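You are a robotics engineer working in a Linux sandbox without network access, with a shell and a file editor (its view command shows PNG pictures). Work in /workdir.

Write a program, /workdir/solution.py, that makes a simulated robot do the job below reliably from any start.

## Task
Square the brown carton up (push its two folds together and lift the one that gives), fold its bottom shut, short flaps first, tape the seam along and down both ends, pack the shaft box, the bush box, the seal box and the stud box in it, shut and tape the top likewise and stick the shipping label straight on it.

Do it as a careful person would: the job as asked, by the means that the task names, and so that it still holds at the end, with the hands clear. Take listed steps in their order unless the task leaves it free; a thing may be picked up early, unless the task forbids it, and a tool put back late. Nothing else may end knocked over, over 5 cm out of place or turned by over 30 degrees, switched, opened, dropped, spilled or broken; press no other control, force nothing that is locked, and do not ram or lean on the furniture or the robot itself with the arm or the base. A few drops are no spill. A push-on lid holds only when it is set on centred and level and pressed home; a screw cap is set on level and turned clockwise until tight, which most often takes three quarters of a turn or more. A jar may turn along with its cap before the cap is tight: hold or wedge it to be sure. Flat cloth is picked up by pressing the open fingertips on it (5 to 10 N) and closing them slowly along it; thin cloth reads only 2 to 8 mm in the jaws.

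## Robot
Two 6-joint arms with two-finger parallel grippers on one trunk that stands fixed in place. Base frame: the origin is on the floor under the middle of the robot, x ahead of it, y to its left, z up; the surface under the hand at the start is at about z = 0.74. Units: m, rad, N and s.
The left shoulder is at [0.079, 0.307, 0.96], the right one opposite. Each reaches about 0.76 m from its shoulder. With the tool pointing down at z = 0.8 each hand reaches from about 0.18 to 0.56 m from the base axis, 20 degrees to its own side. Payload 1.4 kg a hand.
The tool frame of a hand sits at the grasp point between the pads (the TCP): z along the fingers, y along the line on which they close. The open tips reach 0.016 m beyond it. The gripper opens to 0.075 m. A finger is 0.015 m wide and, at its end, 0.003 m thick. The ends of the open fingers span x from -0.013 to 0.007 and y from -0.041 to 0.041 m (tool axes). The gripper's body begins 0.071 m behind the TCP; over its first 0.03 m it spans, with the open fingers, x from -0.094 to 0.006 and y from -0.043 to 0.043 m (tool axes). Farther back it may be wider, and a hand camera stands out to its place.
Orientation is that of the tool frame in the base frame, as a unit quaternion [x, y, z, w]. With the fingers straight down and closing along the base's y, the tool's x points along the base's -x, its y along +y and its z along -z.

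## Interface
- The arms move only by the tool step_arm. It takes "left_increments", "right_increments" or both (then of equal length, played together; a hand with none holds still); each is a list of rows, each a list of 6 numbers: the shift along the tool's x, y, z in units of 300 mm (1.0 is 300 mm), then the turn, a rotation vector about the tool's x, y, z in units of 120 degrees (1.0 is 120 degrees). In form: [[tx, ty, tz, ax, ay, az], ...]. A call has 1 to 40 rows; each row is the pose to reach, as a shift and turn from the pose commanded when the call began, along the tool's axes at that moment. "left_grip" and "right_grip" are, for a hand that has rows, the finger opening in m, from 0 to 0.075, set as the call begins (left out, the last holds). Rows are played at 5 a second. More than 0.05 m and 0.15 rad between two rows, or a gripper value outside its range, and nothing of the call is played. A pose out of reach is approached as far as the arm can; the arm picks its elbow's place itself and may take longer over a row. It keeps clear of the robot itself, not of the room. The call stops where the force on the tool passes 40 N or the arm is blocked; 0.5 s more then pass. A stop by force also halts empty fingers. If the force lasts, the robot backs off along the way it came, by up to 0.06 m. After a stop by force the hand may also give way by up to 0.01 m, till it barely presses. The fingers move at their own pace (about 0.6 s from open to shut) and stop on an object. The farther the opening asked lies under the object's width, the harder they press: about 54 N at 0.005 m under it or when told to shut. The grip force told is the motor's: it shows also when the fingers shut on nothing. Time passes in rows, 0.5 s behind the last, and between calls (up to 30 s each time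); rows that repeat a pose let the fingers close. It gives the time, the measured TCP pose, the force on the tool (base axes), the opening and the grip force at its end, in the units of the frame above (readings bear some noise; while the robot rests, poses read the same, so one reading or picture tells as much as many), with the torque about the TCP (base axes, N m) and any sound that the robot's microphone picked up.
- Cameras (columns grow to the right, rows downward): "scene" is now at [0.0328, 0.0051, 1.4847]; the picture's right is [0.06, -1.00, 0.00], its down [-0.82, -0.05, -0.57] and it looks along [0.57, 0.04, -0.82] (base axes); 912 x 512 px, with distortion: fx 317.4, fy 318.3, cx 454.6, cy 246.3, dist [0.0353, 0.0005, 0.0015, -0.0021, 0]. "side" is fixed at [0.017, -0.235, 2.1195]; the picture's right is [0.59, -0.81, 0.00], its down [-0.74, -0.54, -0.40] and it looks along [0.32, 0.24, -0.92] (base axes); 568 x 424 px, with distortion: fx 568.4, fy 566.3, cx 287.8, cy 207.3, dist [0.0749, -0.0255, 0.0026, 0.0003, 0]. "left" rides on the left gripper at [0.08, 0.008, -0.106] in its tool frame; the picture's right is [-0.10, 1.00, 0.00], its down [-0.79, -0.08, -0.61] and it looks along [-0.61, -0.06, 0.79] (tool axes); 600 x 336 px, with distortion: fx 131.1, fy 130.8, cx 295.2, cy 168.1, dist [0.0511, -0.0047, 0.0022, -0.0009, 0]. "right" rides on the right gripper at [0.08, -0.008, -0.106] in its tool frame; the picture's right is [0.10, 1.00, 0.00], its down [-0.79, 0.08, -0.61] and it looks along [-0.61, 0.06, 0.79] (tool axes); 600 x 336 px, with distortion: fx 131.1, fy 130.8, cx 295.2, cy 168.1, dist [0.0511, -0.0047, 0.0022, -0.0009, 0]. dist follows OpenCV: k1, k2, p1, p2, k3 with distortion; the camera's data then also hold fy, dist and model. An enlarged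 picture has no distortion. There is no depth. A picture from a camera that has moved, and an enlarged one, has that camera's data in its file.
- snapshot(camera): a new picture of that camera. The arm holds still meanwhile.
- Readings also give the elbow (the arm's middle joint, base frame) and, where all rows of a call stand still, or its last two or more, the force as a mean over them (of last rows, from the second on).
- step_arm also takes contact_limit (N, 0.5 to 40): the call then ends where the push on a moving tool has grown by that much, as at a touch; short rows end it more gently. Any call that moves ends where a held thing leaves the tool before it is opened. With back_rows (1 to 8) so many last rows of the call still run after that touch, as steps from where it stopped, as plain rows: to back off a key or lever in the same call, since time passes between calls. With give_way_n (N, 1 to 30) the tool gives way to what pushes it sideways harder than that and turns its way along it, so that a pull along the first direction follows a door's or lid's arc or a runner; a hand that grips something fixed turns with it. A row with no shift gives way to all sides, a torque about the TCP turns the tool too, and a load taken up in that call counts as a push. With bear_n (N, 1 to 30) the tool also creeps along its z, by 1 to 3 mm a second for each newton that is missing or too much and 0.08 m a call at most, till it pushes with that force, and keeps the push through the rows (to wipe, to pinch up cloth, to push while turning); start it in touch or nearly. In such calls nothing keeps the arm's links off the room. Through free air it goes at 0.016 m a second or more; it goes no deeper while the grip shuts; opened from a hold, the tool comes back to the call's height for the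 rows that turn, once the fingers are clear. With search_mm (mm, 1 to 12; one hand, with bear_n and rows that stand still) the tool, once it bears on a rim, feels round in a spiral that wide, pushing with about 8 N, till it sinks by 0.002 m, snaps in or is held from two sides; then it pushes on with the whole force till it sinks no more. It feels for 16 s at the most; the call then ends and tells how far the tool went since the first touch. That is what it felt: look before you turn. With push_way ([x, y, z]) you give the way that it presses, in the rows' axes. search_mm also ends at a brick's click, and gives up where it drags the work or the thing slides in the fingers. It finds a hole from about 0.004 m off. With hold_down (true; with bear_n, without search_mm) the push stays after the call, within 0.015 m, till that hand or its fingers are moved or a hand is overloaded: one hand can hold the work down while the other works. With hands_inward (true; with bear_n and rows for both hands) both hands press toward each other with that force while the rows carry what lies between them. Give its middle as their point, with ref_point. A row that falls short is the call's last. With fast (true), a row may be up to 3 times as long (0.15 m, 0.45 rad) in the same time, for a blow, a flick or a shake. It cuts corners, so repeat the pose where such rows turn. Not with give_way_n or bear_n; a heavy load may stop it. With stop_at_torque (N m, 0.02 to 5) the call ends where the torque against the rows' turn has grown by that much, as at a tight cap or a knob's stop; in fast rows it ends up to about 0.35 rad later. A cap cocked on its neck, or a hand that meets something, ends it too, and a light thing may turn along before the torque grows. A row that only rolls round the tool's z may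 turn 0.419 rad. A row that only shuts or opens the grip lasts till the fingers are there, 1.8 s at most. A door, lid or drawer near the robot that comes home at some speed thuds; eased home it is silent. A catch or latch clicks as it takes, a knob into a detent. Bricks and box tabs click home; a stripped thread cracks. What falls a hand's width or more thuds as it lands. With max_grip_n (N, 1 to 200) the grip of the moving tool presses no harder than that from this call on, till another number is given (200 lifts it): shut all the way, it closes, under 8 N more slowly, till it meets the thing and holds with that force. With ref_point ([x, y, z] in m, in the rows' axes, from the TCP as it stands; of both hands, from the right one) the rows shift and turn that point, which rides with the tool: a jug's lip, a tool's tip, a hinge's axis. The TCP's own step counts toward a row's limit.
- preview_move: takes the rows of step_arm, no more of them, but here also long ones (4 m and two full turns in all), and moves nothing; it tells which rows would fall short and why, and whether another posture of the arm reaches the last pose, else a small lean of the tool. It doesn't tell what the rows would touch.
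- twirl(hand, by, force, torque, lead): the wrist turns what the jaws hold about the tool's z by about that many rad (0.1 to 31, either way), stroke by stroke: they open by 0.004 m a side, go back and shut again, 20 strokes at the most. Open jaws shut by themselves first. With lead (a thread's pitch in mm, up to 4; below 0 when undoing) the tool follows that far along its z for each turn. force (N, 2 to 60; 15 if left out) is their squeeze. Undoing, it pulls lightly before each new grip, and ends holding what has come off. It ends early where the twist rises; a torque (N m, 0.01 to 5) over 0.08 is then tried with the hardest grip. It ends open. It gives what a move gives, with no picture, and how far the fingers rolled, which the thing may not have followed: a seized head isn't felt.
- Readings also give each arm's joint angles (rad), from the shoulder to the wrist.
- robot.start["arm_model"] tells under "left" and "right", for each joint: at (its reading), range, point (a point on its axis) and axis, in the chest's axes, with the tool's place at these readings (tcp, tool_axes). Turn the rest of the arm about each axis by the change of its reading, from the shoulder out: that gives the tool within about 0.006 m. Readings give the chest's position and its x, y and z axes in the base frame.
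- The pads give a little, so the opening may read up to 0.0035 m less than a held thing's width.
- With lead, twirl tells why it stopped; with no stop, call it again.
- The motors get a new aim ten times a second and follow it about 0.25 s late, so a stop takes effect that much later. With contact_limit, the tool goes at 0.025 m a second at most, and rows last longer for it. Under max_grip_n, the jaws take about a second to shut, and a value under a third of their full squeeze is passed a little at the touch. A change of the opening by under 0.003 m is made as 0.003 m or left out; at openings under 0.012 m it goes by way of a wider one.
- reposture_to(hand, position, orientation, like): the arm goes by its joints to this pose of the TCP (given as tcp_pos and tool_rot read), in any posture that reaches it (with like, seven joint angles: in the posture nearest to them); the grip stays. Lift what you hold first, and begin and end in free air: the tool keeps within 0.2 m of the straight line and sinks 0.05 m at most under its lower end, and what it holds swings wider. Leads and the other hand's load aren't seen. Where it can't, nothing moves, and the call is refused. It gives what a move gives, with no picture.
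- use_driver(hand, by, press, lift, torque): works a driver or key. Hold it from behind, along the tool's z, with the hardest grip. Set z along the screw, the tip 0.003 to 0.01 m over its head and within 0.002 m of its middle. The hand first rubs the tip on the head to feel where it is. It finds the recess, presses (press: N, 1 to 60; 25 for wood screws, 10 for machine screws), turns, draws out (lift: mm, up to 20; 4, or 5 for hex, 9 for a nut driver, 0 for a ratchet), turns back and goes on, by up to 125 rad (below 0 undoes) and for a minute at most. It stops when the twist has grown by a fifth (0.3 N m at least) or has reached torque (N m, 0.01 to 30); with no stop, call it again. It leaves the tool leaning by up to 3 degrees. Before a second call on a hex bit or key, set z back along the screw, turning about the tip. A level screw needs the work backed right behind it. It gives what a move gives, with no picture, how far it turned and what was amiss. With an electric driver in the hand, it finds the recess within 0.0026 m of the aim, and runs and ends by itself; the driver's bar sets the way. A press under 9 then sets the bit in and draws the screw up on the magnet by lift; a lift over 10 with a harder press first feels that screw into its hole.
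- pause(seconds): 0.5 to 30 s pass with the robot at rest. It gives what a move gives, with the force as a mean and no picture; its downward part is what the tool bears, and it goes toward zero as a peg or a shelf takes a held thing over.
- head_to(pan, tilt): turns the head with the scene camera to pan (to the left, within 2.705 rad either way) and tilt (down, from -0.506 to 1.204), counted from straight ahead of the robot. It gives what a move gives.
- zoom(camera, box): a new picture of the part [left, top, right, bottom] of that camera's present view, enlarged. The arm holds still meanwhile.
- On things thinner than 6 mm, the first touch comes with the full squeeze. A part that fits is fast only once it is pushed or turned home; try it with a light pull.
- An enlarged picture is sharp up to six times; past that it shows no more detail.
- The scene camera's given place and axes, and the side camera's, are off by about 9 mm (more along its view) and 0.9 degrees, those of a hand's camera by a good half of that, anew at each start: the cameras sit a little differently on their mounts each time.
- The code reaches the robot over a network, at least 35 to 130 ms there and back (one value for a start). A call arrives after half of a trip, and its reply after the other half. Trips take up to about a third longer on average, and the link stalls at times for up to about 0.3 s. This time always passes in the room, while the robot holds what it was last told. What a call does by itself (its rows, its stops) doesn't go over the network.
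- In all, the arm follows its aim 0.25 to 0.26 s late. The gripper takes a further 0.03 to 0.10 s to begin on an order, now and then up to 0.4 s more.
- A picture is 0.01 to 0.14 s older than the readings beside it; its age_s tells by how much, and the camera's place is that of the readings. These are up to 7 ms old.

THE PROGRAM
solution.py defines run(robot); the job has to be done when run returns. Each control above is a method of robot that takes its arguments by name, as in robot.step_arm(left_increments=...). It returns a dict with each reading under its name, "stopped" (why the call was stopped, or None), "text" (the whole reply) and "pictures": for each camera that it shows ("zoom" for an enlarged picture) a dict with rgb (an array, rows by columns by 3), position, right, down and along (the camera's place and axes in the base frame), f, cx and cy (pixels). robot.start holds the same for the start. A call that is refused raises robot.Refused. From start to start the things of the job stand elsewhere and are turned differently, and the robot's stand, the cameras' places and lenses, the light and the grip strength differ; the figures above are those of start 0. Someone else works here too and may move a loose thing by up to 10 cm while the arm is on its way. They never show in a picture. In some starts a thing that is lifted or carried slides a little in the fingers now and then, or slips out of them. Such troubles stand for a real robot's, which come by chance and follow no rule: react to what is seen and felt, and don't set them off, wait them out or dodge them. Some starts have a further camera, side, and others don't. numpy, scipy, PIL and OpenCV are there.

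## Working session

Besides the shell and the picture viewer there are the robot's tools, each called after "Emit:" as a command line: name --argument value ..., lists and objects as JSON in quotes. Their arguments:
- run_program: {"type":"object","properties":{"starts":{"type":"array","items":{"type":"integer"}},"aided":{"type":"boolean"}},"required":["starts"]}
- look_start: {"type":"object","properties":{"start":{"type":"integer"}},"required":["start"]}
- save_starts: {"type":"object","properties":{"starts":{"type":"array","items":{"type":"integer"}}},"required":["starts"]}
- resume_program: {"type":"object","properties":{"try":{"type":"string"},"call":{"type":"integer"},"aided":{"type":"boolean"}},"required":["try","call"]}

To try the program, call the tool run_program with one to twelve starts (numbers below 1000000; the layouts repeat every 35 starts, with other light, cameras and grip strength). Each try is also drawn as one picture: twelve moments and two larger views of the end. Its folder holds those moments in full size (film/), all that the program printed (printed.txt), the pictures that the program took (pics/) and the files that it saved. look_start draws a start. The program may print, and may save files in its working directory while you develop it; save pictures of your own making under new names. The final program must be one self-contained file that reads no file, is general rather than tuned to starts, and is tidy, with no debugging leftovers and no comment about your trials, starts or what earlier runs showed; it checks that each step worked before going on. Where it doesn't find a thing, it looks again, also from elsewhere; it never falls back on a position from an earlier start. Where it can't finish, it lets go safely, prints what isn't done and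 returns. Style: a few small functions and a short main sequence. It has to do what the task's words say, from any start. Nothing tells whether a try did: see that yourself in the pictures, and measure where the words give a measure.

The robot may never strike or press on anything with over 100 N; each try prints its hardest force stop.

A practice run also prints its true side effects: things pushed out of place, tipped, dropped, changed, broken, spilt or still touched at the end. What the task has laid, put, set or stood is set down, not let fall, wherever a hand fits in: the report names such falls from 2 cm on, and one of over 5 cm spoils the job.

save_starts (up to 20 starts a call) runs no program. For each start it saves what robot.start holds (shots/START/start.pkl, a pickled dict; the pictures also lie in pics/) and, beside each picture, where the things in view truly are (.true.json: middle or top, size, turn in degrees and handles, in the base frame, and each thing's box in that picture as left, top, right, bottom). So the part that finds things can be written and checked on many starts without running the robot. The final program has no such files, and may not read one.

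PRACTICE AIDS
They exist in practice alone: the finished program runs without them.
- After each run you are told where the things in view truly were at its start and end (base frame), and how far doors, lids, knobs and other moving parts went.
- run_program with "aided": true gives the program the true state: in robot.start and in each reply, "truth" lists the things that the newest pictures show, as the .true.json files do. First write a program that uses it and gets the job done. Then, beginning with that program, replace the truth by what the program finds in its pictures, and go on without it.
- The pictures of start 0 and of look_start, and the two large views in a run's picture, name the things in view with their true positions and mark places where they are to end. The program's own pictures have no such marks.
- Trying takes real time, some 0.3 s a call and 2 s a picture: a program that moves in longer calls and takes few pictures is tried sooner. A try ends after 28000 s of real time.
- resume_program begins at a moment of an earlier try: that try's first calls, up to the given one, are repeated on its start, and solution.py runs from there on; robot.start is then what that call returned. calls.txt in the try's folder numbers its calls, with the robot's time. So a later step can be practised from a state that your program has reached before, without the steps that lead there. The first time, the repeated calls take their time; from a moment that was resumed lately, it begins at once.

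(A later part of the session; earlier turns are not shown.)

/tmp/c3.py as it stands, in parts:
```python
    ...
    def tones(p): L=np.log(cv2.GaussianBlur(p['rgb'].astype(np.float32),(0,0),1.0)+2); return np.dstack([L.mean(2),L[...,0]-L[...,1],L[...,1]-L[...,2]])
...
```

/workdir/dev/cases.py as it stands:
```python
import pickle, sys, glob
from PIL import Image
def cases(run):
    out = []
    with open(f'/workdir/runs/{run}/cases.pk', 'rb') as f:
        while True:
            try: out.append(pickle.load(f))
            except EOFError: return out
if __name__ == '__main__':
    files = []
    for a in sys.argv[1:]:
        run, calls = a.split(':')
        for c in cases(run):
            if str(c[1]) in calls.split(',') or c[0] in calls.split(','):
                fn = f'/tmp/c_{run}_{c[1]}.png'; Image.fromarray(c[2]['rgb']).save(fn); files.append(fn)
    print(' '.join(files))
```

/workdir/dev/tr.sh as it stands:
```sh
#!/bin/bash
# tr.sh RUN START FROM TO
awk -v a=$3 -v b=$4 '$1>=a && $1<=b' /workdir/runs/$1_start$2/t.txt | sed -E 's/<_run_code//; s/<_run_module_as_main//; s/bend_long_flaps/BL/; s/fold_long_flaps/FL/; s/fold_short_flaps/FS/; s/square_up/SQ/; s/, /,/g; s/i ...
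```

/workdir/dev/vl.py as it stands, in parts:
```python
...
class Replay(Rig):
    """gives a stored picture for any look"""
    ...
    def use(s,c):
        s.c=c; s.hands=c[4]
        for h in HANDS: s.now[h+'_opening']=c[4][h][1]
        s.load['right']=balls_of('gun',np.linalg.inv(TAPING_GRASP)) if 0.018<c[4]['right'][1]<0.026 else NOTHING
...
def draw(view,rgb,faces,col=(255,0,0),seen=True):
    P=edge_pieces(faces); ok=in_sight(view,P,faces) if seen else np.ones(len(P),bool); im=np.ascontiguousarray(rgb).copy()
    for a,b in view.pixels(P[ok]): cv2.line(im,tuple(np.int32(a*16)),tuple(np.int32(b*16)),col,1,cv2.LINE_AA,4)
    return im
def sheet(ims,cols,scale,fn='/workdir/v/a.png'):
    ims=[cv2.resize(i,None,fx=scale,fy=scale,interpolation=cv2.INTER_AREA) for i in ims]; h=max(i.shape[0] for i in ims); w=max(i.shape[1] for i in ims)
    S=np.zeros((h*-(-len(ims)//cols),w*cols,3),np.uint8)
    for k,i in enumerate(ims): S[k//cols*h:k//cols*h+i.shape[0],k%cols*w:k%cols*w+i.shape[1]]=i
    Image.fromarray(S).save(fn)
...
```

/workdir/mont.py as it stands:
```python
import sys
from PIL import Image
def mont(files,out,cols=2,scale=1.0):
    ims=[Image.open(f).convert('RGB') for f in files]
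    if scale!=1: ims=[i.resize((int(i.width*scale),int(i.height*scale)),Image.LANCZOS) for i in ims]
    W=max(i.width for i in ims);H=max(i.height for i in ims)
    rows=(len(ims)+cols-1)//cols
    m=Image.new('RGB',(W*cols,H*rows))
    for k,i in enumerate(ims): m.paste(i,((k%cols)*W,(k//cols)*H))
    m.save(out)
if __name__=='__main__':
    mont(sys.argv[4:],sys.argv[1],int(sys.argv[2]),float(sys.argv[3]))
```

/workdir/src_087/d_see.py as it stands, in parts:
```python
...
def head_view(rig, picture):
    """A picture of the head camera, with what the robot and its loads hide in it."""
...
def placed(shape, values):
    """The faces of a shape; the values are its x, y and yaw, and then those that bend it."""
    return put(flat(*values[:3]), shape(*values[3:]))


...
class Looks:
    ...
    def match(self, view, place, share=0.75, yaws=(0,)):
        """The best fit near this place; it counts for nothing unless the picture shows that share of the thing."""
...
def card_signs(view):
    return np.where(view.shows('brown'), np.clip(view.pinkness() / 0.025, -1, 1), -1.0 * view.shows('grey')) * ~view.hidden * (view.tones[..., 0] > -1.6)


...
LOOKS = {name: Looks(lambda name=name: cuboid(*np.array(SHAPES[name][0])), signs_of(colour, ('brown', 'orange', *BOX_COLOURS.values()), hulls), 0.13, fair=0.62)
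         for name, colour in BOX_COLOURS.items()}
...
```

```bash
cd /workdir; awk '/^== 7 /{f=1} f' runs/087_start164/o.txt | grep '^roll\|  roller\|^hold\|^held\|^seam\|RETRY' | cut -c1-170 | sed -n '1,62p'
```

```text
hold -0.007279825453440077 [ 0.018  0.36  -9.484] bbf=90 bw=92 fbf=88 lbf=92 lw=88 rbf=95
held (0.407 -0.109 52) off [2.8 0.4 0.  1.4]
roll (-0.16, 0.03, -3) (0, 0) true [6, -169, 54] read [3, -160, 33] box [-2, 2] est [   3. -160.   33.] pull [ 1.  -0.1 -0.8] 
   roller 0.48 [19. -7. 11.]
   roller off [-0. -0.]
roll (-0.163, -0.064, -3) (0, 0) true [3, -158, -58] read [3, -147, -78] box [-1, 2] est [   7. -160.  -62.] pull [-0.5 -0.2 -0.1] 
roll (-0.1365, -0.064, -3) (7, 0) true [-1, -134, -67] read [-2, -114, -87] box [1, 4] est [   2. -128.  -71.] pull [-0.9  0.3  1.1] 
roll (-0.1365, np.float64(-0.0755489201037054), -3) (7, 0) true [0, -134, -67] read [-1, -114, -88] box [1, 3] est [   4. -136.  -77.] pull [-0.7  0.   1.1] 
roll (-0.1365, -0.04, -3) (7, 0) true [-3, -133, -39] read [-4, -112, -60] box [-1, 5] est [   1. -135.  -49.] pull [-1.   0.3  2.5] rip
roll (-0.1365, -0.016, -3) (7, 0) true [-1, -128, -9] read [-1, -109, -30] box [0, 7] est [   4. -131.  -18.] pull [-1.   0.1  2.7] riprip
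roll (-0.1365, 0.028, -3) (0, 0) true [4, -125, 45] read [-1, -114, 24] box [-1, 8] est [   5. -136.   36.] pull [-1.7 -0.2  2. ] ripriprip
roll (-0.1365, 0.028, -3) (0, 0) true [-2, -127, 43] read [-4, -116, 22] box [-1, 8] est [   2. -138.   34.] pull [-1.5 -0.3  1.2] ripriprip
roll (-0.1365, 0.028, -3) (0, 0) true [-1, -129, 43] read [-3, -117, 22] box [-1, 8] est [   2. -139.   33.] pull [-1.4 -0.4  0.5] ripriprip
   roller 0.41 [-1.  2. -1.]
roll (-0.109, 0.028, -3) (0, 0) true [-3, -101, 39] read [-6, -90, 17] box [-1, 8] est [  -0. -112.   29.] pull [-0.9 -0.2  0.3] ripriprip
roll (-0.109, 0.0125, -3) (0, -7) true [-8, -93, 12] read [-11, -80, -9] box [-1, 8] est [  -6. -102.    3.] pull [ 1.5 -0.5 -1.3] ripripriprip
roll (-0.109, 0.0125, -3) (0, -7) true [-2, -102, 13] read [-5, -90, -10] box [-1, 8] est [  -1. -112.   10.] pull [ 1.9 -0.3 -0.1] ripripriprip
   roller 0.57 [-6.  6. -4.]
   roller off [-3. -2.]
roll (-0.08, 0.0125, -6) (0, -7) true [-1, -85, 13] read [-5, -72, -13] box [-1, 8] est [  1. -87.   5.] pull [1.5 0.1 0.5] ripripriprip
roll (-0.05, 0.0125, -10) (0, -7) true [-4, -44, 12] read [-8, -34, -15] box [-1, 8] est [ -2. -49.   2.] pull [ 2.7  0.  -0.8] ripripriprip
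roll (-0.02, 0.0125, -15) (0, -7) true [-3, -9, 12] read [-8, 0, -17] box [-1, 8] est [ -2. -14.  -0.] pull [ 4.3 -0.6 -1.2] ripripriprip
hold -0.006439027194791055 [ -0.958  -0.154 -13.212] bbf=90 bw=92 fbf=90 lbf=92 lw=88 rbf=95 rw=88
held (0.404 -0.104 52) off [ 5.5 -4.3  0.   1.6]
   roller 0.45 [3. 4. 2.]
roll (0.02, 0.0125, -28) (0, -7) true [-3, 46, 13] read [-7, 45, -22] box [0, 7] est [-1. 30. -4.] pull [ 6.9 -2.2 -2.1] ripripriprip
   roller 0.55 [-29. -12. -16.]
roll (0.05, 0.0125, -40) (0, -7) true [-1, 86, 13] read [-4, 78, -21] box [0, 7] est [ 2. 64. -4.] pull [ 9.  -5.4 -2.8] ripripriprip
   roller 0.24 [  4. -27.   2.]
roll (0.08, 0.0125, -48) (0, -7) true [-6, 110, 17] read [-5, 97, -15] box [0, 7] est [ 1. 82.  2.] pull [ 9.  -5.7 -0.1] ipripripsnap
roll (0.09, 0.0125, -48) (0, -7) true [-7, 118, 13] read [-6, 103, -17] box [0, 7] est [-1. 88.  0.] pull [ 8.7 -5.4  0.2] ipripripsnap
roll (0.09, 0.0125, -48) (0, -7) true [0, 119, 14] read [1, 105, -17] box [0, 7] est [ 7. 92. 12.] pull [ 4.5 -3.   2.5] ipripripsnap
   roller 0.47 [-18.  13. -10.]
roll (0.113, 0.0125, -48) (0, -7) true [-12, 142, -11] read [-12, 127, -39] box [1, 7] est [ -7. 113. -10.] pull [ 9.  -5.9 -2.8] ipripsnaprip
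roll (0.113, 0.0125, -48) (0, -7) true [-6, 142, -2] read [-5, 124, -29] box [1, 7] est [  0. 111.  -0.] pull [ 8.  -5.2  0.6] ipripsnaprip
seam 8 1
roll (0.152, 0.018, -48) (0, 0) true [-4, 169, 40] read [3, 152, 17] box [1, 7] est [  8. 139.  46.] pull [ 4.2 -2.3 -0.8] ipripsnaprip
roll (0.152, 0.018, -48) (0, 0) true [-8, 180, 26] read [-3, 163, 3] box [1, 7] est [  2. 150.  32.] pull [ 3.  -1.6 -1.9] ipripsnaprip
roll (0.152, 0.018, -48) (0, 0) true [-14, 182, 14] read [-8, 164, -9] box [1, 7] est [ -3. 151.  20.] pull [ 1.  -0.5 -1.1] ipripsnaprip
roll (0.15, -0.013, -48) (0, 0) true [-14, 182, -15] read [-11, 162, -39] box [1, 7] est [ -5. 149. -10.] pull [ 1.3 -0.6 -1.6] ipripsnaprip
roll (0.1365, -0.013, -48) (-7, 0) true [-31, 142, -16] read [-28, 120, -38] box [0, 7] est [-22. 106.  -8.] pull [ 9.  -7.4 -9. ] ipripsnaprip
RETRY 473 the roller missed the carton None
hold -0.007325162668107118 [  1.906  -1.247 -11.912] bbf=90 bw=92 fbf=90 lbf=92 lw=88 rbf=95
held (0.415 -0.110 59) off [ 6.6 -2.4  0.   1.2]
roll (-0.16, 0.03, -3) (0, 0) true [-8, -169, 51] read [2, -159, 34] box [-1, 7] est [   2. -159.   34.] pull [ 1.1 -0.1 -0.8] 
   roller 0.51 [ 14. -19.   8.]
   roller off [1. 1.]
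roll (-0.163, -0.064, -3) (0, 0) true [4, -156, -58] read [15, -145, -76] box [0, 7] est [   5. -159.  -62.] pull [ 0.3 -0.3 -0.5] 
roll (-0.163, -0.064, -3) (0, 0) true [6, -161, -60] read [16, -148, -77] box [0, 7] est [   5. -162.  -63.] pull [ 0.3 -0.3 -0.6] 
roll (-0.1365, -0.064, -3) (7, 0) true [3, -130, -70] read [11, -111, -87] box [0, 7] est [   1. -125.  -73.] pull [0.4 0.4 0.6] 
roll (-0.1365, np.float64(-0.07885273000065007), -3) (7, 0) true [2, -130, -70] read [13, -111, -88] box [0, 7] est [   4. -136.  -80.] pull [0.7 0.1 0.7] 
roll (-0.1365, -0.04, -3) (7, 0) true [2, -131, -36] read [13, -111, -55] box [-1, 7] est [   4. -136.  -47.] pull [0.1 0.2 1.9] rip
roll (-0.1365, -0.016, -3) (7, 0) true [5, -132, -8] read [15, -111, -26] box [-1, 7] est [   6. -136.  -18.] pull [-0.6  0.1  2.5] riprip
roll (-0.1365, 0.028, -3) (0, 0) true [7, -122, 46] read [14, -112, 28] box [-1, 7] est [   5. -137.   36.] pull [-1.4 -0.2  1.7] ripriprip
roll (-0.1365, 0.028, -3) (0, 0) true [3, -126, 45] read [11, -115, 26] box [-1, 7] est [   1. -140.   34.] pull [-1.1 -0.2  0.8] ripriprip
roll (-0.1365, 0.028, -3) (0, 0) true [2, -126, 42] read [10, -114, 24] box [-1, 7] est [   0. -139.   32.] pull [-0.7 -0.2  0.2] ripriprip
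   roller 0.53 [-2.  4. -1.]
   roller off [-1.  1.]
roll (-0.109, 0.028, -3) (0, 0) true [-3, -98, 41] read [7, -87, 23] box [-1, 7] est [   0. -111.   28.] pull [-0.8 -0.1  0.3] ripriprip
roll (-0.109, 0.0125, -3) (0, -7) true [-11, -89, 11] read [-1, -73, -6] box [-1, 7] est [ -8. -97.  -1.] pull [ 2.  -0.6 -1.4] ripripriprip
roll (-0.109, 0.0125, -3) (0, -7) true [0, -103, 11] read [9, -90, -8] box [-1, 7] est [   2. -112.   10.] pull [ 1.3 -0.5  0.4] ripripriprip
   roller 0.42 [-5.  2. -3.]
```

```bash
cd /workdir; cat > /tmp/re.py <<'E'
import glob,re,numpy as np
np.set_printoptions(precision=2,suppress=True,linewidth=200)
D=[]
for d in sorted(glob.glob('/workdir/runs/08[347]_start*')):
    cur=None
    for l in open(d+'/o.txt'):
        m=re.match(r'roll \((\S+), (\S+), (\S+)\) \((\S+), (\S+)\) true \[(.*?)\] read \[(.*?)\] box \[(.*?)\] est \[(.*?)\]',l)
        if not m: continue
        a,tilt=float(m[1]),float(m[3]); t=np.array(eval(m[6])); r=np.array(eval(m[7])); b=np.array(eval(m[8])); e=np.array(m[9].split(),float)
        if a==-0.16 and m[2]=='0.03,'[:-1]: cur={'n':d[-12:]}; D.append(cur)
        if cur is None: continue
        cur[(a,tilt,m[5])]=(t-r,t-e,b)
rows=[]
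for c in D:
    A=c.get((-0.08,-6,'-7')); B=c.get((0.113,-48,'-7')); F=c.get((0.15,-48,'0')); G=c.get((-0.109,-3,'0'))
    if A and B and F and G:
        print(c['n'],'free',G[0],'start',A[0],'end',B[0],'free',F[0],'| est err',A[1],B[1],F[1],'box',F[2]); rows.append(np.r_[A[0],B[0],F[0],G[0],F[1]])
R=np.array(rows)
for name,k in (('end',3),('free',6)):
  for j in range(3):
    X=np.c_[R[:,:3],np.ones(len(R))]; w=np.linalg.lstsq(X,R[:,k+j],rcond=None)[0]; print(name,j,w,'res',(X@w-R[:,k+j]).std().round(1),'plain',(R[:,k+j]-R[:,j]).mean().round(1),(R[:,k+j]-R[:,j]).std().round(1))
print(R[:,12:].mean(0),R[:,12:].std(0))
E
python3 /tmp/re.py
```

```text
Traceback (most recent call last):
  File "/tmp/re.py", line 1, in <module>
    import glob,re,numpy as np
  File "/tmp/re.py", line 1, in <module>
    import glob,re,numpy as np
AttributeError: module 're' has no attribute 'match' (consider renaming '/tmp/re.py' since it has the same name as the standard library module named 're' and prevents importing that standard library module)
```

```bash
cd /workdir; awk '/^== 16 /{f=1} f' runs/087_start169/o.txt | cut -c1-170 | head -60;  dev/tr.sh 087 169 740 768 200; tail -30 runs/087_start169/printed.txt | cut -c1-250
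```

```text
740 1192 roll<touch C[524,58,792]/67/0 btf=90 fbf=90 ftf=90 lbf=90 ltf=90 rbf=90 rtf=90 L[59,11,103]F[0,4,-14]o0 R[27,246,246]F[2,-9,4]o22 red [334,137,959]/-30/88 rip
741 1193 roll<touch C[524,58,792]/67/0 btf=90 fbf=90 ftf=90 lbf=90 ltf=90 rbf=90 rtf=90 L[59,11,103]F[0,4,-14]o0 R[30,240,243]F[3,-8,4]o22 red [341,139,954]/-28/88
743 1195 roll<tape_left_end C[524,58,792]/67/0 btf=90 fbf=90 ftf=90 lbf=90 ltf=90 rbf=90 rtf=90 L[59,11,103]F[0,4,-14]o0 R[35,240,221]F[-1,-9,4]o22 red [342,143,933]/-28/89 rip
745 1196 roll<tape_left_end C[524,58,792]/67/0 btf=90 fbf=90 ftf=90 lbf=90 ltf=90 rbf=90 rtf=90 L[59,11,103]F[0,4,-14]o0 R[34,240,221]F[-2,-10,4]o22
746 1197 roll<tape_left_end C[524,58,792]/67/0 btf=90 fbf=90 ftf=90 lbf=90 ltf=90 rbf=90 rtf=90 L[59,11,103]F[0,4,-14]o0 R[33,240,192]F[-1,-10,4]o22 red [341,141,904]/-29/88 snap,rip
747 1200 roll<tape_left_end C[524,58,792]/67/0 btf=90 fbf=90 ftf=90 lbf=90 ltf=90 rbf=90 rtf=90 L[59,11,103]F[0,3,-13]o0 R[37,166,257]F[0,-8,2]o22 red [398,127,949]/-22/91 snap
748 1202 roll<lay_tape C[524,58,792]/67/0 btf=90 fbf=90 ftf=90 lbf=90 ltf=90 rbf=90 rtf=90 L[59,10,104]F[0,1,-14]o0 R[40,196,238]F[-2,-1,4]o22 red [378,135,932]/-27/89
750 1204 shift<lay_tape<tape C[523,58,792]/67/0 btf=90 bw=90 fbf=90 ftf=90 lbf=90 ltf=90 rtf=90 L[62,18,144]F[0,-1,2]o0
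752 1209 travel<retire<lay_tape C[523,58,792]/67/0 btf=90 bw=90 fbf=90 ftf=90 lbf=90 ltf=90 rtf=90 L[403,521,242]F[0,0,1]o0
753 1210 roll<lay_tape C[523,58,792]/67/0 btf=90 bw=90 fbf=90 ftf=90 lbf=90 ltf=90 rtf=90 R[35,200,237]F[-6,0,5]o22 red [372,129,931]/-35/87
755 1213 roll<lay_tape C[523,58,792]/67/0 btf=90 bw=90 fbf=90 ftf=90 lbf=90 ltf=90 rtf=90 R[33,233,353]F[-2,0,4]o22 red [346,140,1052]/-26/91
757 1222 travel<set_down<carry C[522,54,792]/67/0 bw=90 rtf=90 R[-392,-289,116]F[-13,-2,-14]o0 red [749,-481,769]/-139/0  stopped in row 29 (right hand): the held thing left the tool; the comm
758 1224 shift<withdraw<persist C[522,54,792]/67/0 bw=90 rtf=90 R[-392,-289,166]F[0,0,0]o0
760 1229 travel<retire<withdraw C[522,54,792]/67/0  R[-758,32,243]F[0,0,0]o0
the gun slipped from the fingers
Once more: a place is out of reach.
Once more: a place is out of reach.
```

```bash
cd /workdir; mv /tmp/re.py /tmp/rollerr.py; python3 /tmp/rollerr.py; tail -32 runs/087_start169/o.txt | cut -c1-150 | head -20; f=$(python3 dev/cases.py 087_start169:761,762,763,764); python3 mont.py v/a.png 2 0.9 $f runs/087_start169/retry764.png
```

```text
/083_start67 free [  0  -1 -13] start [ -3  -1 -12] end [ -1 -15  -8] free [  0 -14  -9] | est err [-5. -3. -2.] [ 0. -2. -3.] [ 1. -1. -4.] box [-5  6]
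/083_start67 free [  9  -2 -12] start [  9  -2 -10] end [ 10 -17  -7] free [ 11 -13 -10] | est err [-2. -2. -1.] [-1.  0. -1.] [ 0.  3. -4.] box [-1  0]
/083_start71 free [-12   3   0] start [-15   1   2] end [-21   4   8] free [-22   6   5] | est err [-3.  0.  4.] [-4. -4.  0.] [-5. -2. -2.] box [-1  5]
/083_start71 free [-8  1 -8] start [-7  0 -3] end [-15   0   4] free [-16   2   1] | est err [ 0. -5.  2.] [-4. -2. -1.] [-5.  0. -4.] box [ 3 -2]
/083_start72 free [-7 21  0] start [-7 21  0] end [ -6   9 -16] free [ -6  13 -20] | est err [ 0.  2. -1.] [  2. -11.  -3.] [ 1. -8. -8.] box [-2  6]
/083_start73 free [-10  -5  -4] start [-10  -7  -1] end [-5 -5  6] free [-6 -3  3] | est err [-1. -3.  4.] [ 0.  2. -2.] [-1.  3. -4.] box [-1  4]
/083_start73 free [-18  -7  -9] start [-16  -8  -6] end [-13 -12   3] free [-11  -9  -1] | est err [ 0. -1.  2.] [-4. -5. -1.] [-2. -2. -5.] box [ 3 -2]
/083_start78 free [-12  12   6] start [-15  11   7] end [-19  12   0] free [-20  14  -3] | est err [ 1. -3.  2.] [ 1. -2. -3.] [ 0.  0. -6.] box [3 9]
/083_start78 free [-10  15   3] start [-13  13   4] end [-20   9  -1] free [-20  13  -4] | est err [ 1. -4.  0.] [ 0. -4. -2.] [ 0.  0. -5.] box [ 4 -2]
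/083_start86 free [ -7 -11   1] start [ -5 -12   4] end [ -3 -10  12] free [-4 -7  9] | est err [ 2. -3.  2.] [1. 0. 1.] [ 0.  2. -2.] box [1 2]
/083_start86 free [-10 -12   0] start [-10 -13   2] end [ -7 -13  12] free [-5 -9  8] | est err [-1. -1.  0.] [-1.  0.  0.] [ 1.  4. -3.] box [2 0]
/083_start90 free [ 4 -1 -3] start [ 4 -6 -2] end [10 -6  0] free [11 -3 -3] | est err [ 0. -6.  2.] [ 5. -7. -1.] [ 7. -4. -3.] box [-1  4]
/083_start90 free [-8 -4 -8] start [-11  -5  -5] end [-3 -9  0] free [-4 -6 -4] | est err [ 1. -5. -1.] [ 3. -3. -2.] [ 2.  0. -6.] box [ 2 -3]
084_start105 free [ -3 -11  -8] start [ -2 -11  -6] end [ -2 -18   0] free [ -1 -17  -2] | est err [-1. -1.  1.] [ 2. -4. -1.] [ 2. -2. -3.] box [-1  4]
084_start111 free [-11  23  -5] start [-11  22  -5] end [ -6   2 -19] free [ -5   7 -24] | est err [ 5.  0. -4.] [  8. -18.  -4.] [  9. -12.  -9.] box [-1  7]
084_start111 free [-11  21  -8] start [-11  21  -8] end [ -4  -2 -20] free [ -4   3 -25] | est err [ 2.  0. -5.] [ 6.  0. -8.] [  6.   5. -13.] box [3 1]
084_start112 free [-5  2 -1] start [-6  3  2] end [-1  1  0] free [ 1  2 -1] | est err [ 3. -2.  3.] [ 5. -2. -2.] [ 7. -1. -3.] box [0 5]
084_start112 free [ -8   1 -11] start [-7  1 -8] end [-2 -5 -5] free [-2 -2 -8] | est err [ 3. -4.  0.] [ 6. -5. -2.] [ 5. -1. -5.] box [ 3 -2]
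084_start117 free [-2  4 -4] start [-1  3 -3] end [11 -5 -7] free [12 -1 -9] | est err [5. 0. 0.] [17. -8. -3.] [18. -4. -5.] box [1 2]
084_start117 free [-4  2 -4] start [-4  1 -4] end [12 -8 -4] free [13 -4 -8] | est err [ 3. -1. -3.] [ 6. -1. -4.] [ 7.  3. -8.] box [2 1]
084_start120 free [28  7 -1] start [25  6 -2] end [32 -7 -6] free [ 33  -1 -10] | est err [1. 1. 0.] [  6. -12.  -2.] [ 7. -6. -7.] box [-1 -1]
084_start120 free [-5  7 -6] start [-6  6 -5] end [-6 -9 -8] free [  6  -5 -18] | est err [-1. -1. -2.] [ 2. -4. -4.] [ 14.  -1. -14.] box [ 3 -2]
084_start123 free [-12   8  -1] start [-18   8   1] end [-17   4  -2] free [-17   8  -4] | est err [-4.  3.  1.] [-2. -1. -2.] [-2.  3. -4.] box [-4  6]
084_start123 free [-14   8   1] start [-18   7   3] end [-17   5  -1] free [-20   9  -3] | est err [-2. -2.  0.] [ 1. -2. -2.] [-2.  2. -4.] box [1 0]
084_start126 free [-9  0 -2] start [-10  -4   1] end [-10  -5   3] free [-11  -1  -1] | est err [ 0. -6.  2.] [ 2. -4. -1.] [ 1.  0. -5.] box [0 6]
084_start126 free [-9  0 -1] start [-22  -2   3] end [-23  -4   6] free [-23   1   2] | est err [-1.  0.  2.] [ 0.  0. -1.] [ 0.  4. -5.] box [ 3 -1]
084_start131 free [-10   7  -3] start [-9 10 -1] end [-8  0 -9] free [ -7   4 -13] | est err [0. 1. 1.] [ 2. -9. -3.] [ 4. -5. -7.] box [-3  4]
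084_start131 free [-4  8 -7] start [-5  6 -4] end [ -4  -5 -10] free [ -4   2 -16] | est err [ 1. -3. -1.] [ 0. -2. -5.] [  0.   5. -11.] box [ 3 -2]
/084_start87 free [ 15  -3 -15] start [ 16  -4 -12] end [ 16 -17  -9] free [ 18 -11 -14] | est err [ 0. -5.  1.] [  0. -18.   1.] [  2. -12.  -5.] box [-1  4]
/084_start87 free [-5 -4 -8] start [-9 -7 -5] end [ -7 -13  -3] free [-6 -7 -8] | est err [ 0. -5. -1.] [ 4. -8. -2.] [ 5. -2. -7.] box [ 2 -3]
/084_start93 free [ 7  1 -8] start [ 4  1 -8] end [ -3  -9 -12] free [ -1  -5 -15] | est err [-3.  0. -1.] [ -3. -10.  -3.] [-1. -7. -6.] box [-2  5]
087_start145 free [-9  7  0] start [-9 10  2] end [-12   6  -2] free [-14   8  -6] | est err [-4.  0.  1.] [-6. -5. -2.] [-8. -2. -6.] box [-4  3]
087_start145 free [-7  9 -3] start [-9  8 -1] end [-12   3  -2] free [-11   7  -6] | est err [-3. -3. -1.] [-4. -6. -1.] [-3. -2. -5.] box [ 1 -3]
087_start149 free [  4   4 -19] start [  7   2 -19] end [  7 -20 -16] free [ 11 -16 -18] | est err [ 4. -3. -2.] [  7. -17.  -1.] [ 11. -13.  -3.] box [0 5]
087_start149 free [  0   2 -19] start [ -2  -1 -17] end [  2 -20 -15] free [  4 -15 -20] | est err [ 0. -6. -3.] [ 5. -5. -5.] [  6.   1. -10.] box [ 2 -2]
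087_start151 free [-12  -3   0] start [-12  -3   2] end [-12   0   4] free [-13   3   2] | est err [ 1. -2.  2.] [-1.  2. -3.] [-2.  5. -4.] box [-1  5]
087_start151 free [ 6 -3 -2] start [ 7 -4  0] end [ 9 -2  4] free [8 0 2] | est err [ 1. -5.  2.] [-1.  2. -2.] [-2.  4. -5.] box [ 3 -1]
087_start153 free [-8 -2  0] start [-9 -1  2] end [-15  -2   5] free [-16   1   2] | est err [-4.  0.  4.] [-6.  0. -1.] [-7.  4. -3.] box [-2  4]
087_start153 free [-6 -1 -2] start [-8 -3  0] end [-15  -3   3] free [-16   0   1] | est err [-4. -2.  2.] [-3. -1. -1.] [-3.  1. -3.] box [ 2 -1]
087_start159 free [-10  13   4] start [-8 13  5] end [-11  13  -3] free [-12  13  -4] | est err [ 3. -1.  1.] [-1. -1. -3.] [-2. -2. -4.] box [0 4]
087_start159 free [-10  11   3] start [-10  10   4] end [-13   9  -4] free [-15  12  -6] | est err [ 0. -4.  0.] [ 1. -3. -2.] [-1.  0. -5.] box [ 3 -2]
087_start162 free [ -7 -18 -19] start [  0 -16 -19] end [ -5 -27  -3] free [ -4 -27  -3] | est err [-30.  -1.   8.] [-34. -17.   5.] [-33. -17.   5.] box [-4 -1]
087_start164 free [  3 -11  22] start [  4 -13  26] end [-1 18 27] free [-3 20 24] | est err [-2.  2.  8.] [-6. 31. -2.] [-9. 33. -5.] box [1 7]
087_start164 free [-10 -11  18] start [ -8 -12  23] end [-10  13  31] free [-12  18  25] | est err [-1. 10.  4.] [19. 41.  2.] [16. 46. -3.] box [0 6]
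087_start164 free [ -9 -10  20] start [ -9 -14  24] end [-10  19  30] free [-12  18  27] | est err [-1.  0.  6.] [19. 46. -4.] [16. 44. -7.] box [1 6]
087_start169 free [ -1   5 -10] start [-5  3 -8] end [-4 -5 -8] free [ -3  -3 -10] | est err [-3. -2.  2.] [-1. -8. -2.] [ 0. -6. -4.] box [-2  4]
087_start169 free [-8  3 -5] start [-9  3 -2] end [-9 -6  2] free [-9  3 -7] | est err [-2. -3.  0.] [ -1. -10.   0.] [-1. -1. -9.] box [ 3 -4]
087_start170 free [ -3   0 -15] start [ -4   4 -12] end [-14 -11 -13] free [-10  -7 -19] | est err [-4. -1.  0.] [ 1. -2. -3.] [ 5.  2. -8.] box [-9  7]
end 0 [ 1.06  0.02 -0.08  0.65] res 5.0 plain 0.4 5.1
end 1 [-0.05  0.52  1.01 -2.7 ] res 2.7 plain -4.3 11.1
end 2 [-0.12 -0.68  0.83  0.05] res 2.3 plain 0.4 6.3
free 0 [ 1.1   0.03 -0.2   1.08] res 5.3 plain 0.8 5.8
free 1 [-0.03  0.58  0.99  0.76] res 2.2 plain -0.9 10.5
free 2 [-0.12 -0.71  0.83 -3.42] res 2.9 plain -3.1 6.8
[ 1.33  1.27 -5.33] [ 7.78 11.43  3.02]
  STOP 757 stopped in row 29 (right hand): the held thing left the tool; the commanded pose is now the measured []
   match [  0.695  -0.498 -37.5  ] -0.07 0.86 gun @761
   match [   0.751   -0.482 -138.5  ] 0.95 1.0 gun @763
gun (0.749 -0.481 -139) 0 off [ 1.9 -0.9  0.   0.5]
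   match [   0.751   -0.482 -138.5  ] 0.95 1.0 gun @764
gun (0.749 -0.481 -139) 0 off [ 1.9 -0.9  0.   0.5]
RETRY 764 a place is out of reach None
   match [   0.751   -0.482 -138.5  ] 0.95 1.0 gun @766
gun (0.749 -0.481 -139) 0 off [ 1.9 -0.9  0.   0.5]
RETRY 766 a place is out of reach None
   match [   0.751   -0.482 -138.5  ] 0.95 1.0 gun @768
gun (0.749 -0.481 -139) 0 off [ 1.9 -0.9  0.   0.5]
, end)), ''
                        ~~~~~~~^^^^^^^^^^^^^^^^^^^^^^^^^^^^^^^^^^
  File "solution.py", line 1357, in persist
    return action()
  File "solution.py", line 2201, in <lambda>
    stroke, rig.heard = persist(rig, lambda: bring_gun(rig, end)), ''
                                             ~~~~~~~~~^^^^^^^^^^
  File "solution.py", line 2139, in bring_gun
```

View /workdir/v/a.png

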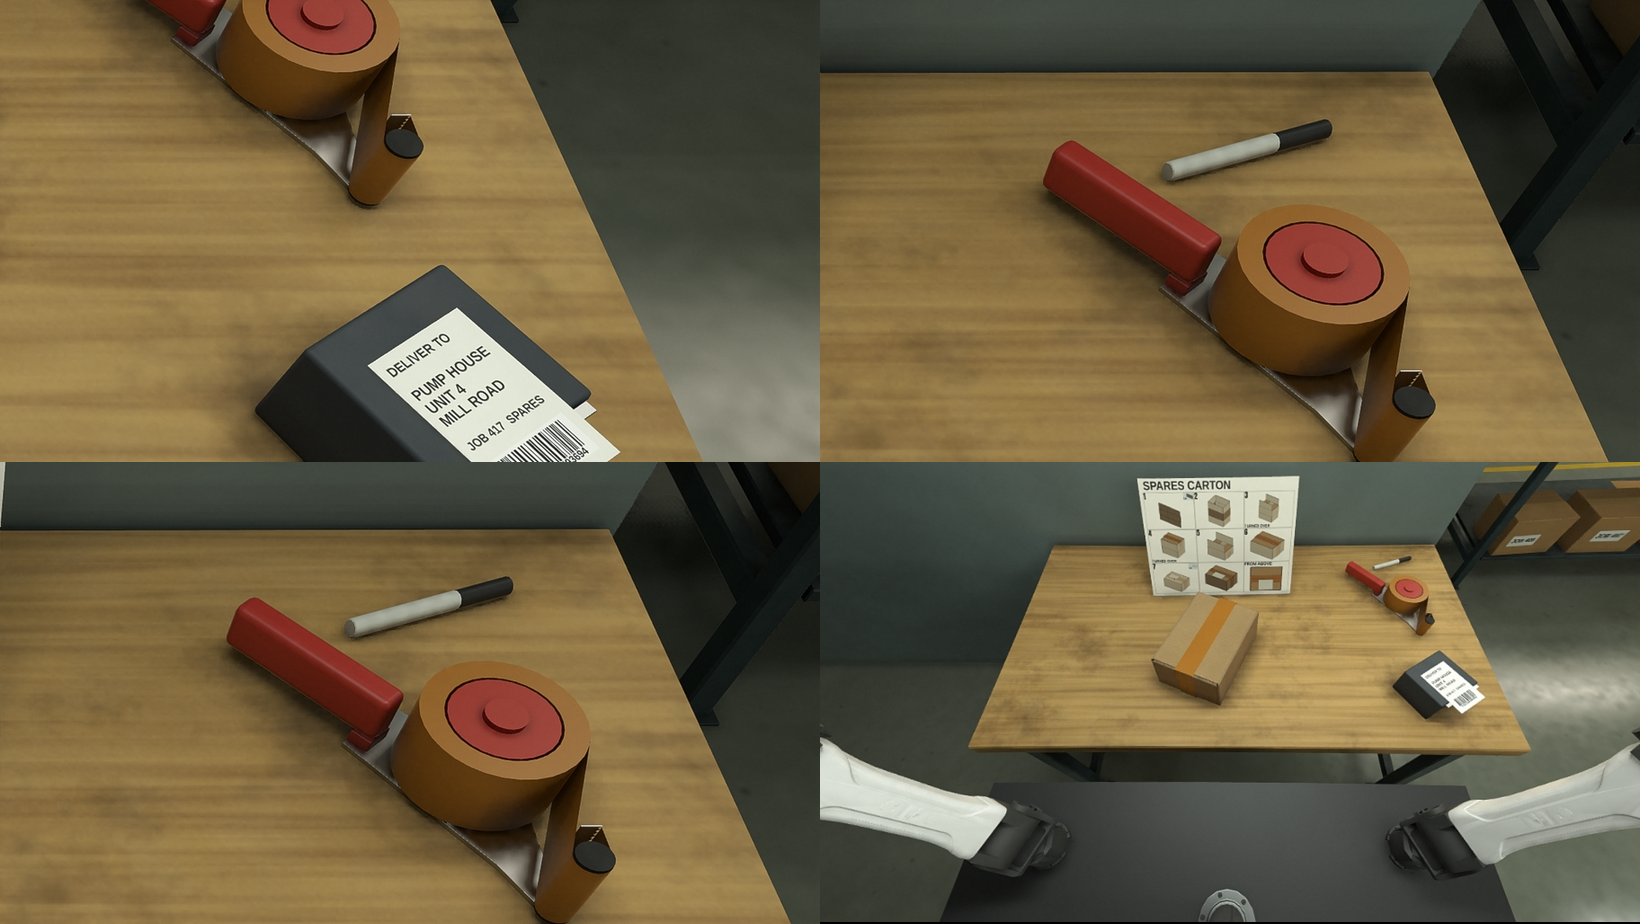

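```bash
cd /workdir; grep -l 'slipped' runs/0[6-8]*/printed.txt | while read f; do d=$(dirname $f); echo "$d: $(grep -c slipped $f) $(grep slipped $f | tr '\n' ';')"; grep -h 'left the tool' $d/t.txt | grep -E 'o0 |o[0-9] ' | sed -E 's/ (bw|lbf|rbf|btf|ftf|lw|rw|bbf|fbf|ltf|rtf)=[0-9-]+//g; s/, /,/g' | cut -c1-170; done; ls -d runs/0[6-8]*_start* | wc -l;  f=$(python3 dev/cases.py 087_start152:186,190,192,193); python3 mont.py v/a.png 2 0.9 $f
```

```text
runs/081_start44: 1 the shaft box slipped from the fingers;
runs/083_start63: 1 Once more: the gun slipped from the fingers.;
294 469 insist<roll<tape_right_end C[426,-87,876]/50/0 R[38,-186,367]F[1,0,-1]o0  thud stopped in row 5 (right hand): the held thing left the tool; the comma
runs/084_start112: 1 the seal box slipped from the fingers;
runs/084_start120: 2 the seal box slipped from the fingers;the gun slipped from the fingers;
437 714 travel<set_down<carry C[430,-78,876]/57/0 R[-249,-261,108]F[-10,-4,-21]o0 red [525,-450,769]/177/0  stopped in row 33 (right hand): the held thing left the tool; 
948 1504 insist<take_label<stick_label C[409,88,792]/31/0 R[-285,-292,119]F[-49,57,82]o0 ship[344,-311,845]/-90/31  stopped in row 5 (right hand): the held thing left the
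runs/087_start149: 1 the bush box slipped from the fingers;
runs/087_start169: 1 the gun slipped from the fingers;
757 1222 travel<set_down<carry C[522,54,792]/67/0 R[-392,-289,116]F[-13,-2,-14]o0 red [749,-481,769]/-139/0  stopped in row 29 (right hand): the held thing left the tool;
146
```

View /workdir/v/a.png

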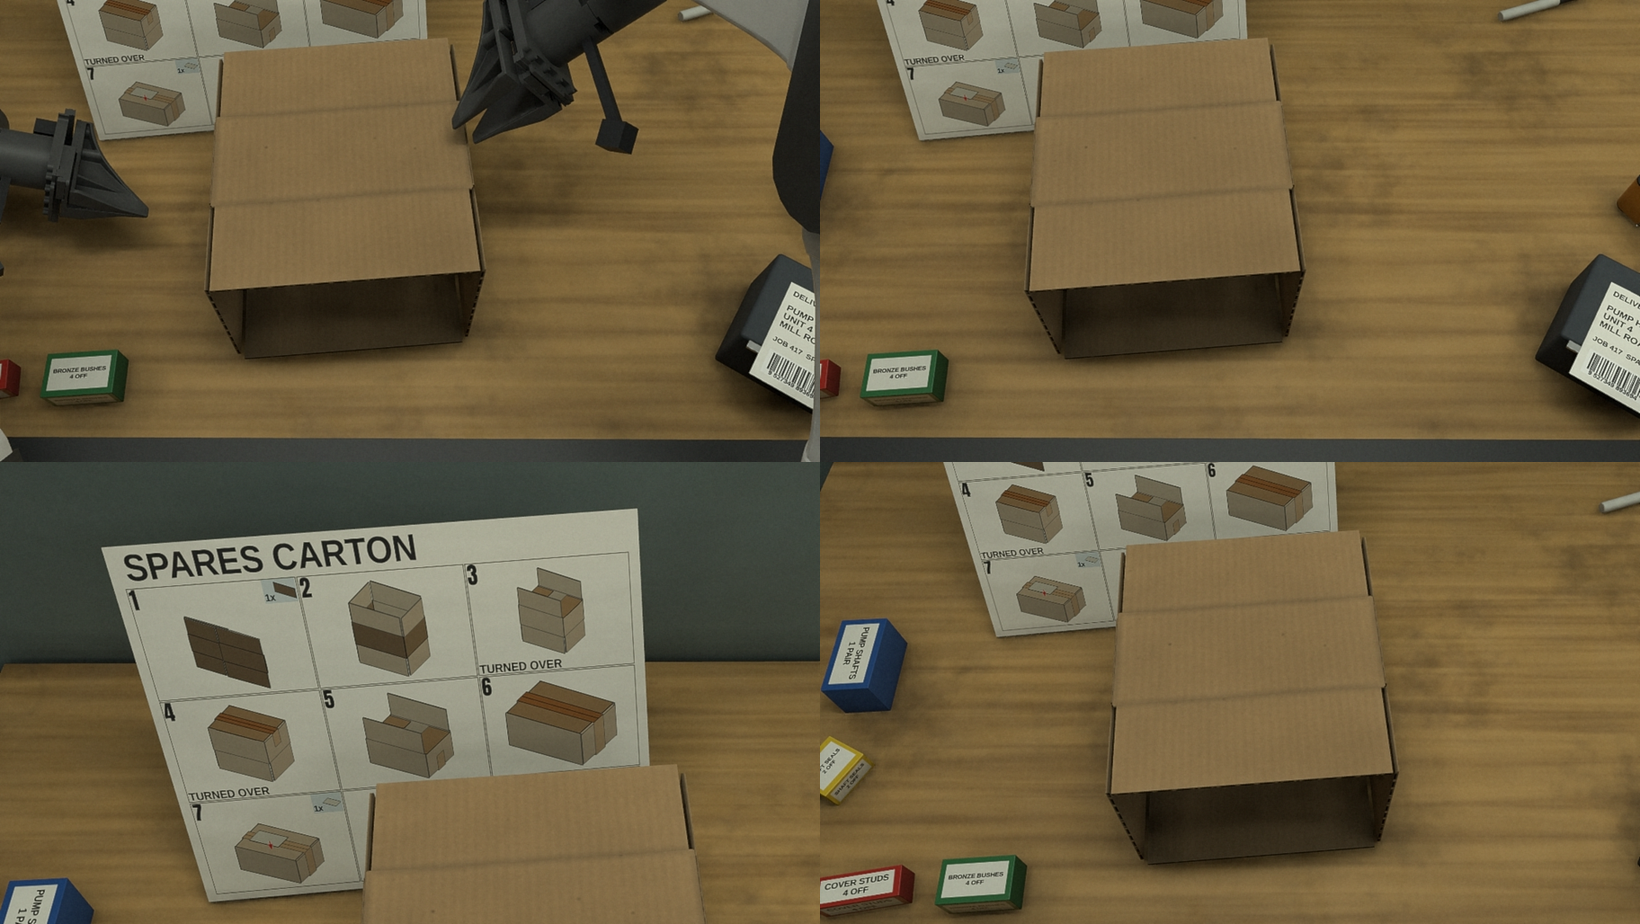

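```bash
cd /workdir; cat dev/vl.py | head -50; cat dev/lib.py | head -30; ls /tmp/*.py dev
```

```text
import sys; sys.path.insert(0,'/workdir/dev')
exec(open('/workdir/dev/lib.py').read())
exec('def true_tube' + open('/workdir/dev/aid.py').read().split('def true_tube')[1].split('def need')[0])
from cases import cases
import os, time
class Replay(Rig):
    """gives a stored picture for any look"""
    def __init__(s):
        s.blocks={}; s.places={}; s.holds={}; s.load={h:NOTHING for h in HANDS}; s.mount=np.eye(4); s.grey=np.zeros(3); s.now={}; s.head=(0,1.05); s.missed={}
    def use(s,c):
        s.c=c; s.hands=c[4]
        for h in HANDS: s.now[h+'_opening']=c[4][h][1]
        s.load['right']=balls_of('gun',np.linalg.inv(TAPING_GRASP)) if 0.018<c[4]['right'][1]<0.026 else NOTHING
    def at(s,h): return s.hands[h][0]
    def call(s,name,**k): return {'pictures':{'scene':s.c[2],'zoom':s.c[2]}}
    def retire(s,*a): raise Trouble('retire')
def draw(view,rgb,faces,col=(255,0,0),seen=True):
    P=edge_pieces(faces); ok=in_sight(view,P,faces) if seen else np.ones(len(P),bool); im=np.ascontiguousarray(rgb).copy()
    for a,b in view.pixels(P[ok]): cv2.line(im,tuple(np.int32(a*16)),tuple(np.int32(b*16)),col,1,cv2.LINE_AA,4)
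    return im
def sheet(ims,cols,scale,fn='/workdir/v/a.png'):
    ims=[cv2.resize(i,None,fx=scale,fy=scale,interpolation=cv2.INTER_AREA) for i in ims]; h=max(i.shape[0] for i in ims); w=max(i.shape[1] for i in ims)
    S=np.zeros((h*-(-len(ims)//cols),w*cols,3),np.uint8)
    for k,i in enumerate(ims): S[k//cols*h:k//cols*h+i.shape[0],k%cols*w:k%cols*w+i.shape[1]]=i
    Image.fromarray(S).save(fn)
def text(im,s): return cv2.putText(np.ascontiguousarray(im),s,(5,28),0,0.9,(255,255,0),2)
RUNS=[d.split('/')[3] for d in sorted(glob.glob('/workdir/runs/*/cases.pk')) if int(d.split('/')[3][:3])>=76]
def keep_match(*a): global LAST; LAST=a; return ''
log=lambda *a: None
def true_pose(x): return flat(*x['centre'][:2], x['yaw'])
def grey_of(pic):
    v=View(pic); L=np.log(cv2.GaussianBlur(np.float32(pic['rgb']),(0,0),1.1)+2); T=np.dstack([0*L[...,0],-np.diff(L)])
    return np.median(T[v.cover(face([0.05,-0.15,0.89],0.08*X,0.3*Y)[None])],0)
def truth_of(c):
    """(looks name, true pose) of a case"""
    n,t=c[0],c[3]
    if n in BOXES: return n,true_pose(t[n])
    if n=='gun': return n,true_pose(t['red tape gun'])
    if n=='feeder': x=t['shipping label']; return 'label',flat(*x['centre'][:2],x['yaw']+90,0.815)
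    if n in ('flat','lying','shear','tipped') or n.split()[0] in CREASE:
        f=true_tube(t); C=flat(*f['c'][:2],np.degrees(np.arctan2(-f['l'][0],f['l'][1])))
        if n.split()[0] in CREASE: return n if 'shut' in n else n.split()[0],C
        return 'tipped' if n=='tipped' else 'tube',C@pose([0,0.087*np.cos(np.radians(f['s'])),0])
    return None,None
def keep_plate(*a): global PL; PL=a
def ground_error(pic,A,B):
    """how far points seen through mount A land from where mount B has them"""
    a,b=View(pic,A),View(pic,B); P=np.array([[.45,0,.74],[.45,0,.93],[.6,.45,.77],[.3,.4,.77],[.45,-.3,.77],[.35,-.5,.81]])
    d=((P-b.eye[:3,3])@b.eye[:3,:3])@a.eye[:3,:3].T; Q=a.eye[:3,3]+d*((P[:,2]-a.eye[2,3])/d[:,2])[:,None]; return (Q-P)[:,:2]*1000
def calibrated(run):
import glob, json, pickle, sys
import numpy as np
from PIL import Image
for f in sorted(glob.glob('/workdir/src/*.py')):
    if 'e_job' in f and 'survey' not in globals(): survey=None
    exec(open(f).read())
np.set_printoptions(precision=3, suppress=True, linewidth=200)
log=print
def pic(f):
    c=json.load(open(f[:-4]+'.json')); c['rgb']=np.array(Image.open(f).convert('RGB')); return c
class Fake(Rig):
    def __init__(s):
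        s.blocks={}; s.places={}; s.load={h:np.zeros((0,4)) for h in HANDS}; s.now={'left_opening':0.075,'right_opening':0.075}
/tmp/a.py
/tmp/b.py
/tmp/c.py
/tmp/c1.py
/tmp/c2.py
/tmp/c3.py
/tmp/c4.py
/tmp/c5.py
/tmp/c6.py
/tmp/c7.py
/tmp/dbg.py
/tmp/e.py
/tmp/e1.py
/tmp/e2.py
/tmp/e3.py
/tmp/e4.py
/tmp/e5.py
/tmp/e6.py
/tmp/e7.py
/tmp/h.py
/tmp/h1.py
/tmp/l1.py
/tmp/l2.py
/tmp/l3.py
/tmp/l4.py
/tmp/nb.py
/tmp/r69.py
/tmp/rollerr.py
/tmp/s.py
/tmp/s23.py
/tmp/scan.py
/tmp/solution_073.py
/tmp/stamp.py
/tmp/t.py
/tmp/t1.py
/tmp/t2.py
/tmp/t3.py
/tmp/t4.py
/tmp/t5.py
/tmp/t6.py
/tmp/t7.py
/tmp/t8.py
/tmp/t9.py
/tmp/v1.py
/tmp/v2.py

dev:
__pycache__
aid.py
aid_old.py
all.sh
cases.py
col.py
debug.py
dry.py
dv.py
ed.py
ev.py
ex.py
kin.py
layouts.pk
lib.py
mounts.pk
ov.py
plan.py
st.sh
tables.pk
tables2.pk
tapes.py
tops.py
tr.sh
turns.py
vl.py
x_crack.py
x_data.py
x_fetch.py
x_fric.py
x_label.py
x_probe.py
x_t.py
```

```bash
cd /workdir; cat > /tmp/sg.py <<'E'
exec(open('/workdir/dev/vl.py').read())
def load(run,n):
    c=next(c for c in cases(run) if c[1]==n and c[0].startswith('fit')); r=Replay(); r.use(c); r.mount,r.grey=c[6]; return r,c,head_view(r,c[2])
ims=[]
for run,n in (('087_start152',190),('087_start167',217),('087_start170',356),('087_start164',310)):
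    r,c,v=load(run,n); s=card_signs(v); im=np.uint8(np.dstack([np.clip(s,0,1)*255,(s==0)*100,np.clip(-s,0,1)*255]))
    name=c[0][4:]; ims+=[draw(v,c[2]['rgb'],placed(LOOKS[name].shape,c[5][0])),im]
    print(run,r.grey,c[5],v.tones[340,380],v.tones[200,380],v.tones[440,380],c[2]['rgb'][340,380])
sheet(ims,2,0.8)
E
python3 /tmp/sg.py
```

```text
087_start152 [-0.    -0.034  0.024] (array([ 0.505,  0.067,  5.433, 96.376]), np.float64(0.67478772655247), np.float64(0.75)) [-1.336  0.251  0.516] [0.046 0.228 0.391] [-0.05   0.231  0.458] [32 26 14]
087_start167 [-0.    -0.041  0.039] (array([ 0.51 ,  0.094, 12.908, -0.801, 85.327, 86.113, 46.516, 90.993]), np.float64(0.5836355681546447), np.float64(0.875)) [-0.435  0.211  0.398] [-0.497  0.368  0.56 ] [-0.024  0.253  0.491] [69 58 36]
087_start170 [-0.    -0.113 -0.025] (array([ 0.565, -0.055, 91.476,  4.82 ]), np.float64(0.9367738119911551), np.float64(1.0)) [-0.114  0.237  0.461] [-0.209  0.245  0.468] [0.031 0.229 0.432] [126 112  71]
087_start164 [-0.    -0.018  0.033] (array([  0.438,   0.032,  -1.542,  -2.325, 107.31 ,   6.084,   2.685,  -0.962]), np.float64(0.7380137065408888), np.float64(1.0)) [-0.663  0.269  0.442] [-0.038  0.218  0.358] [0.011 0.235 0.427] [72 55 32]
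```

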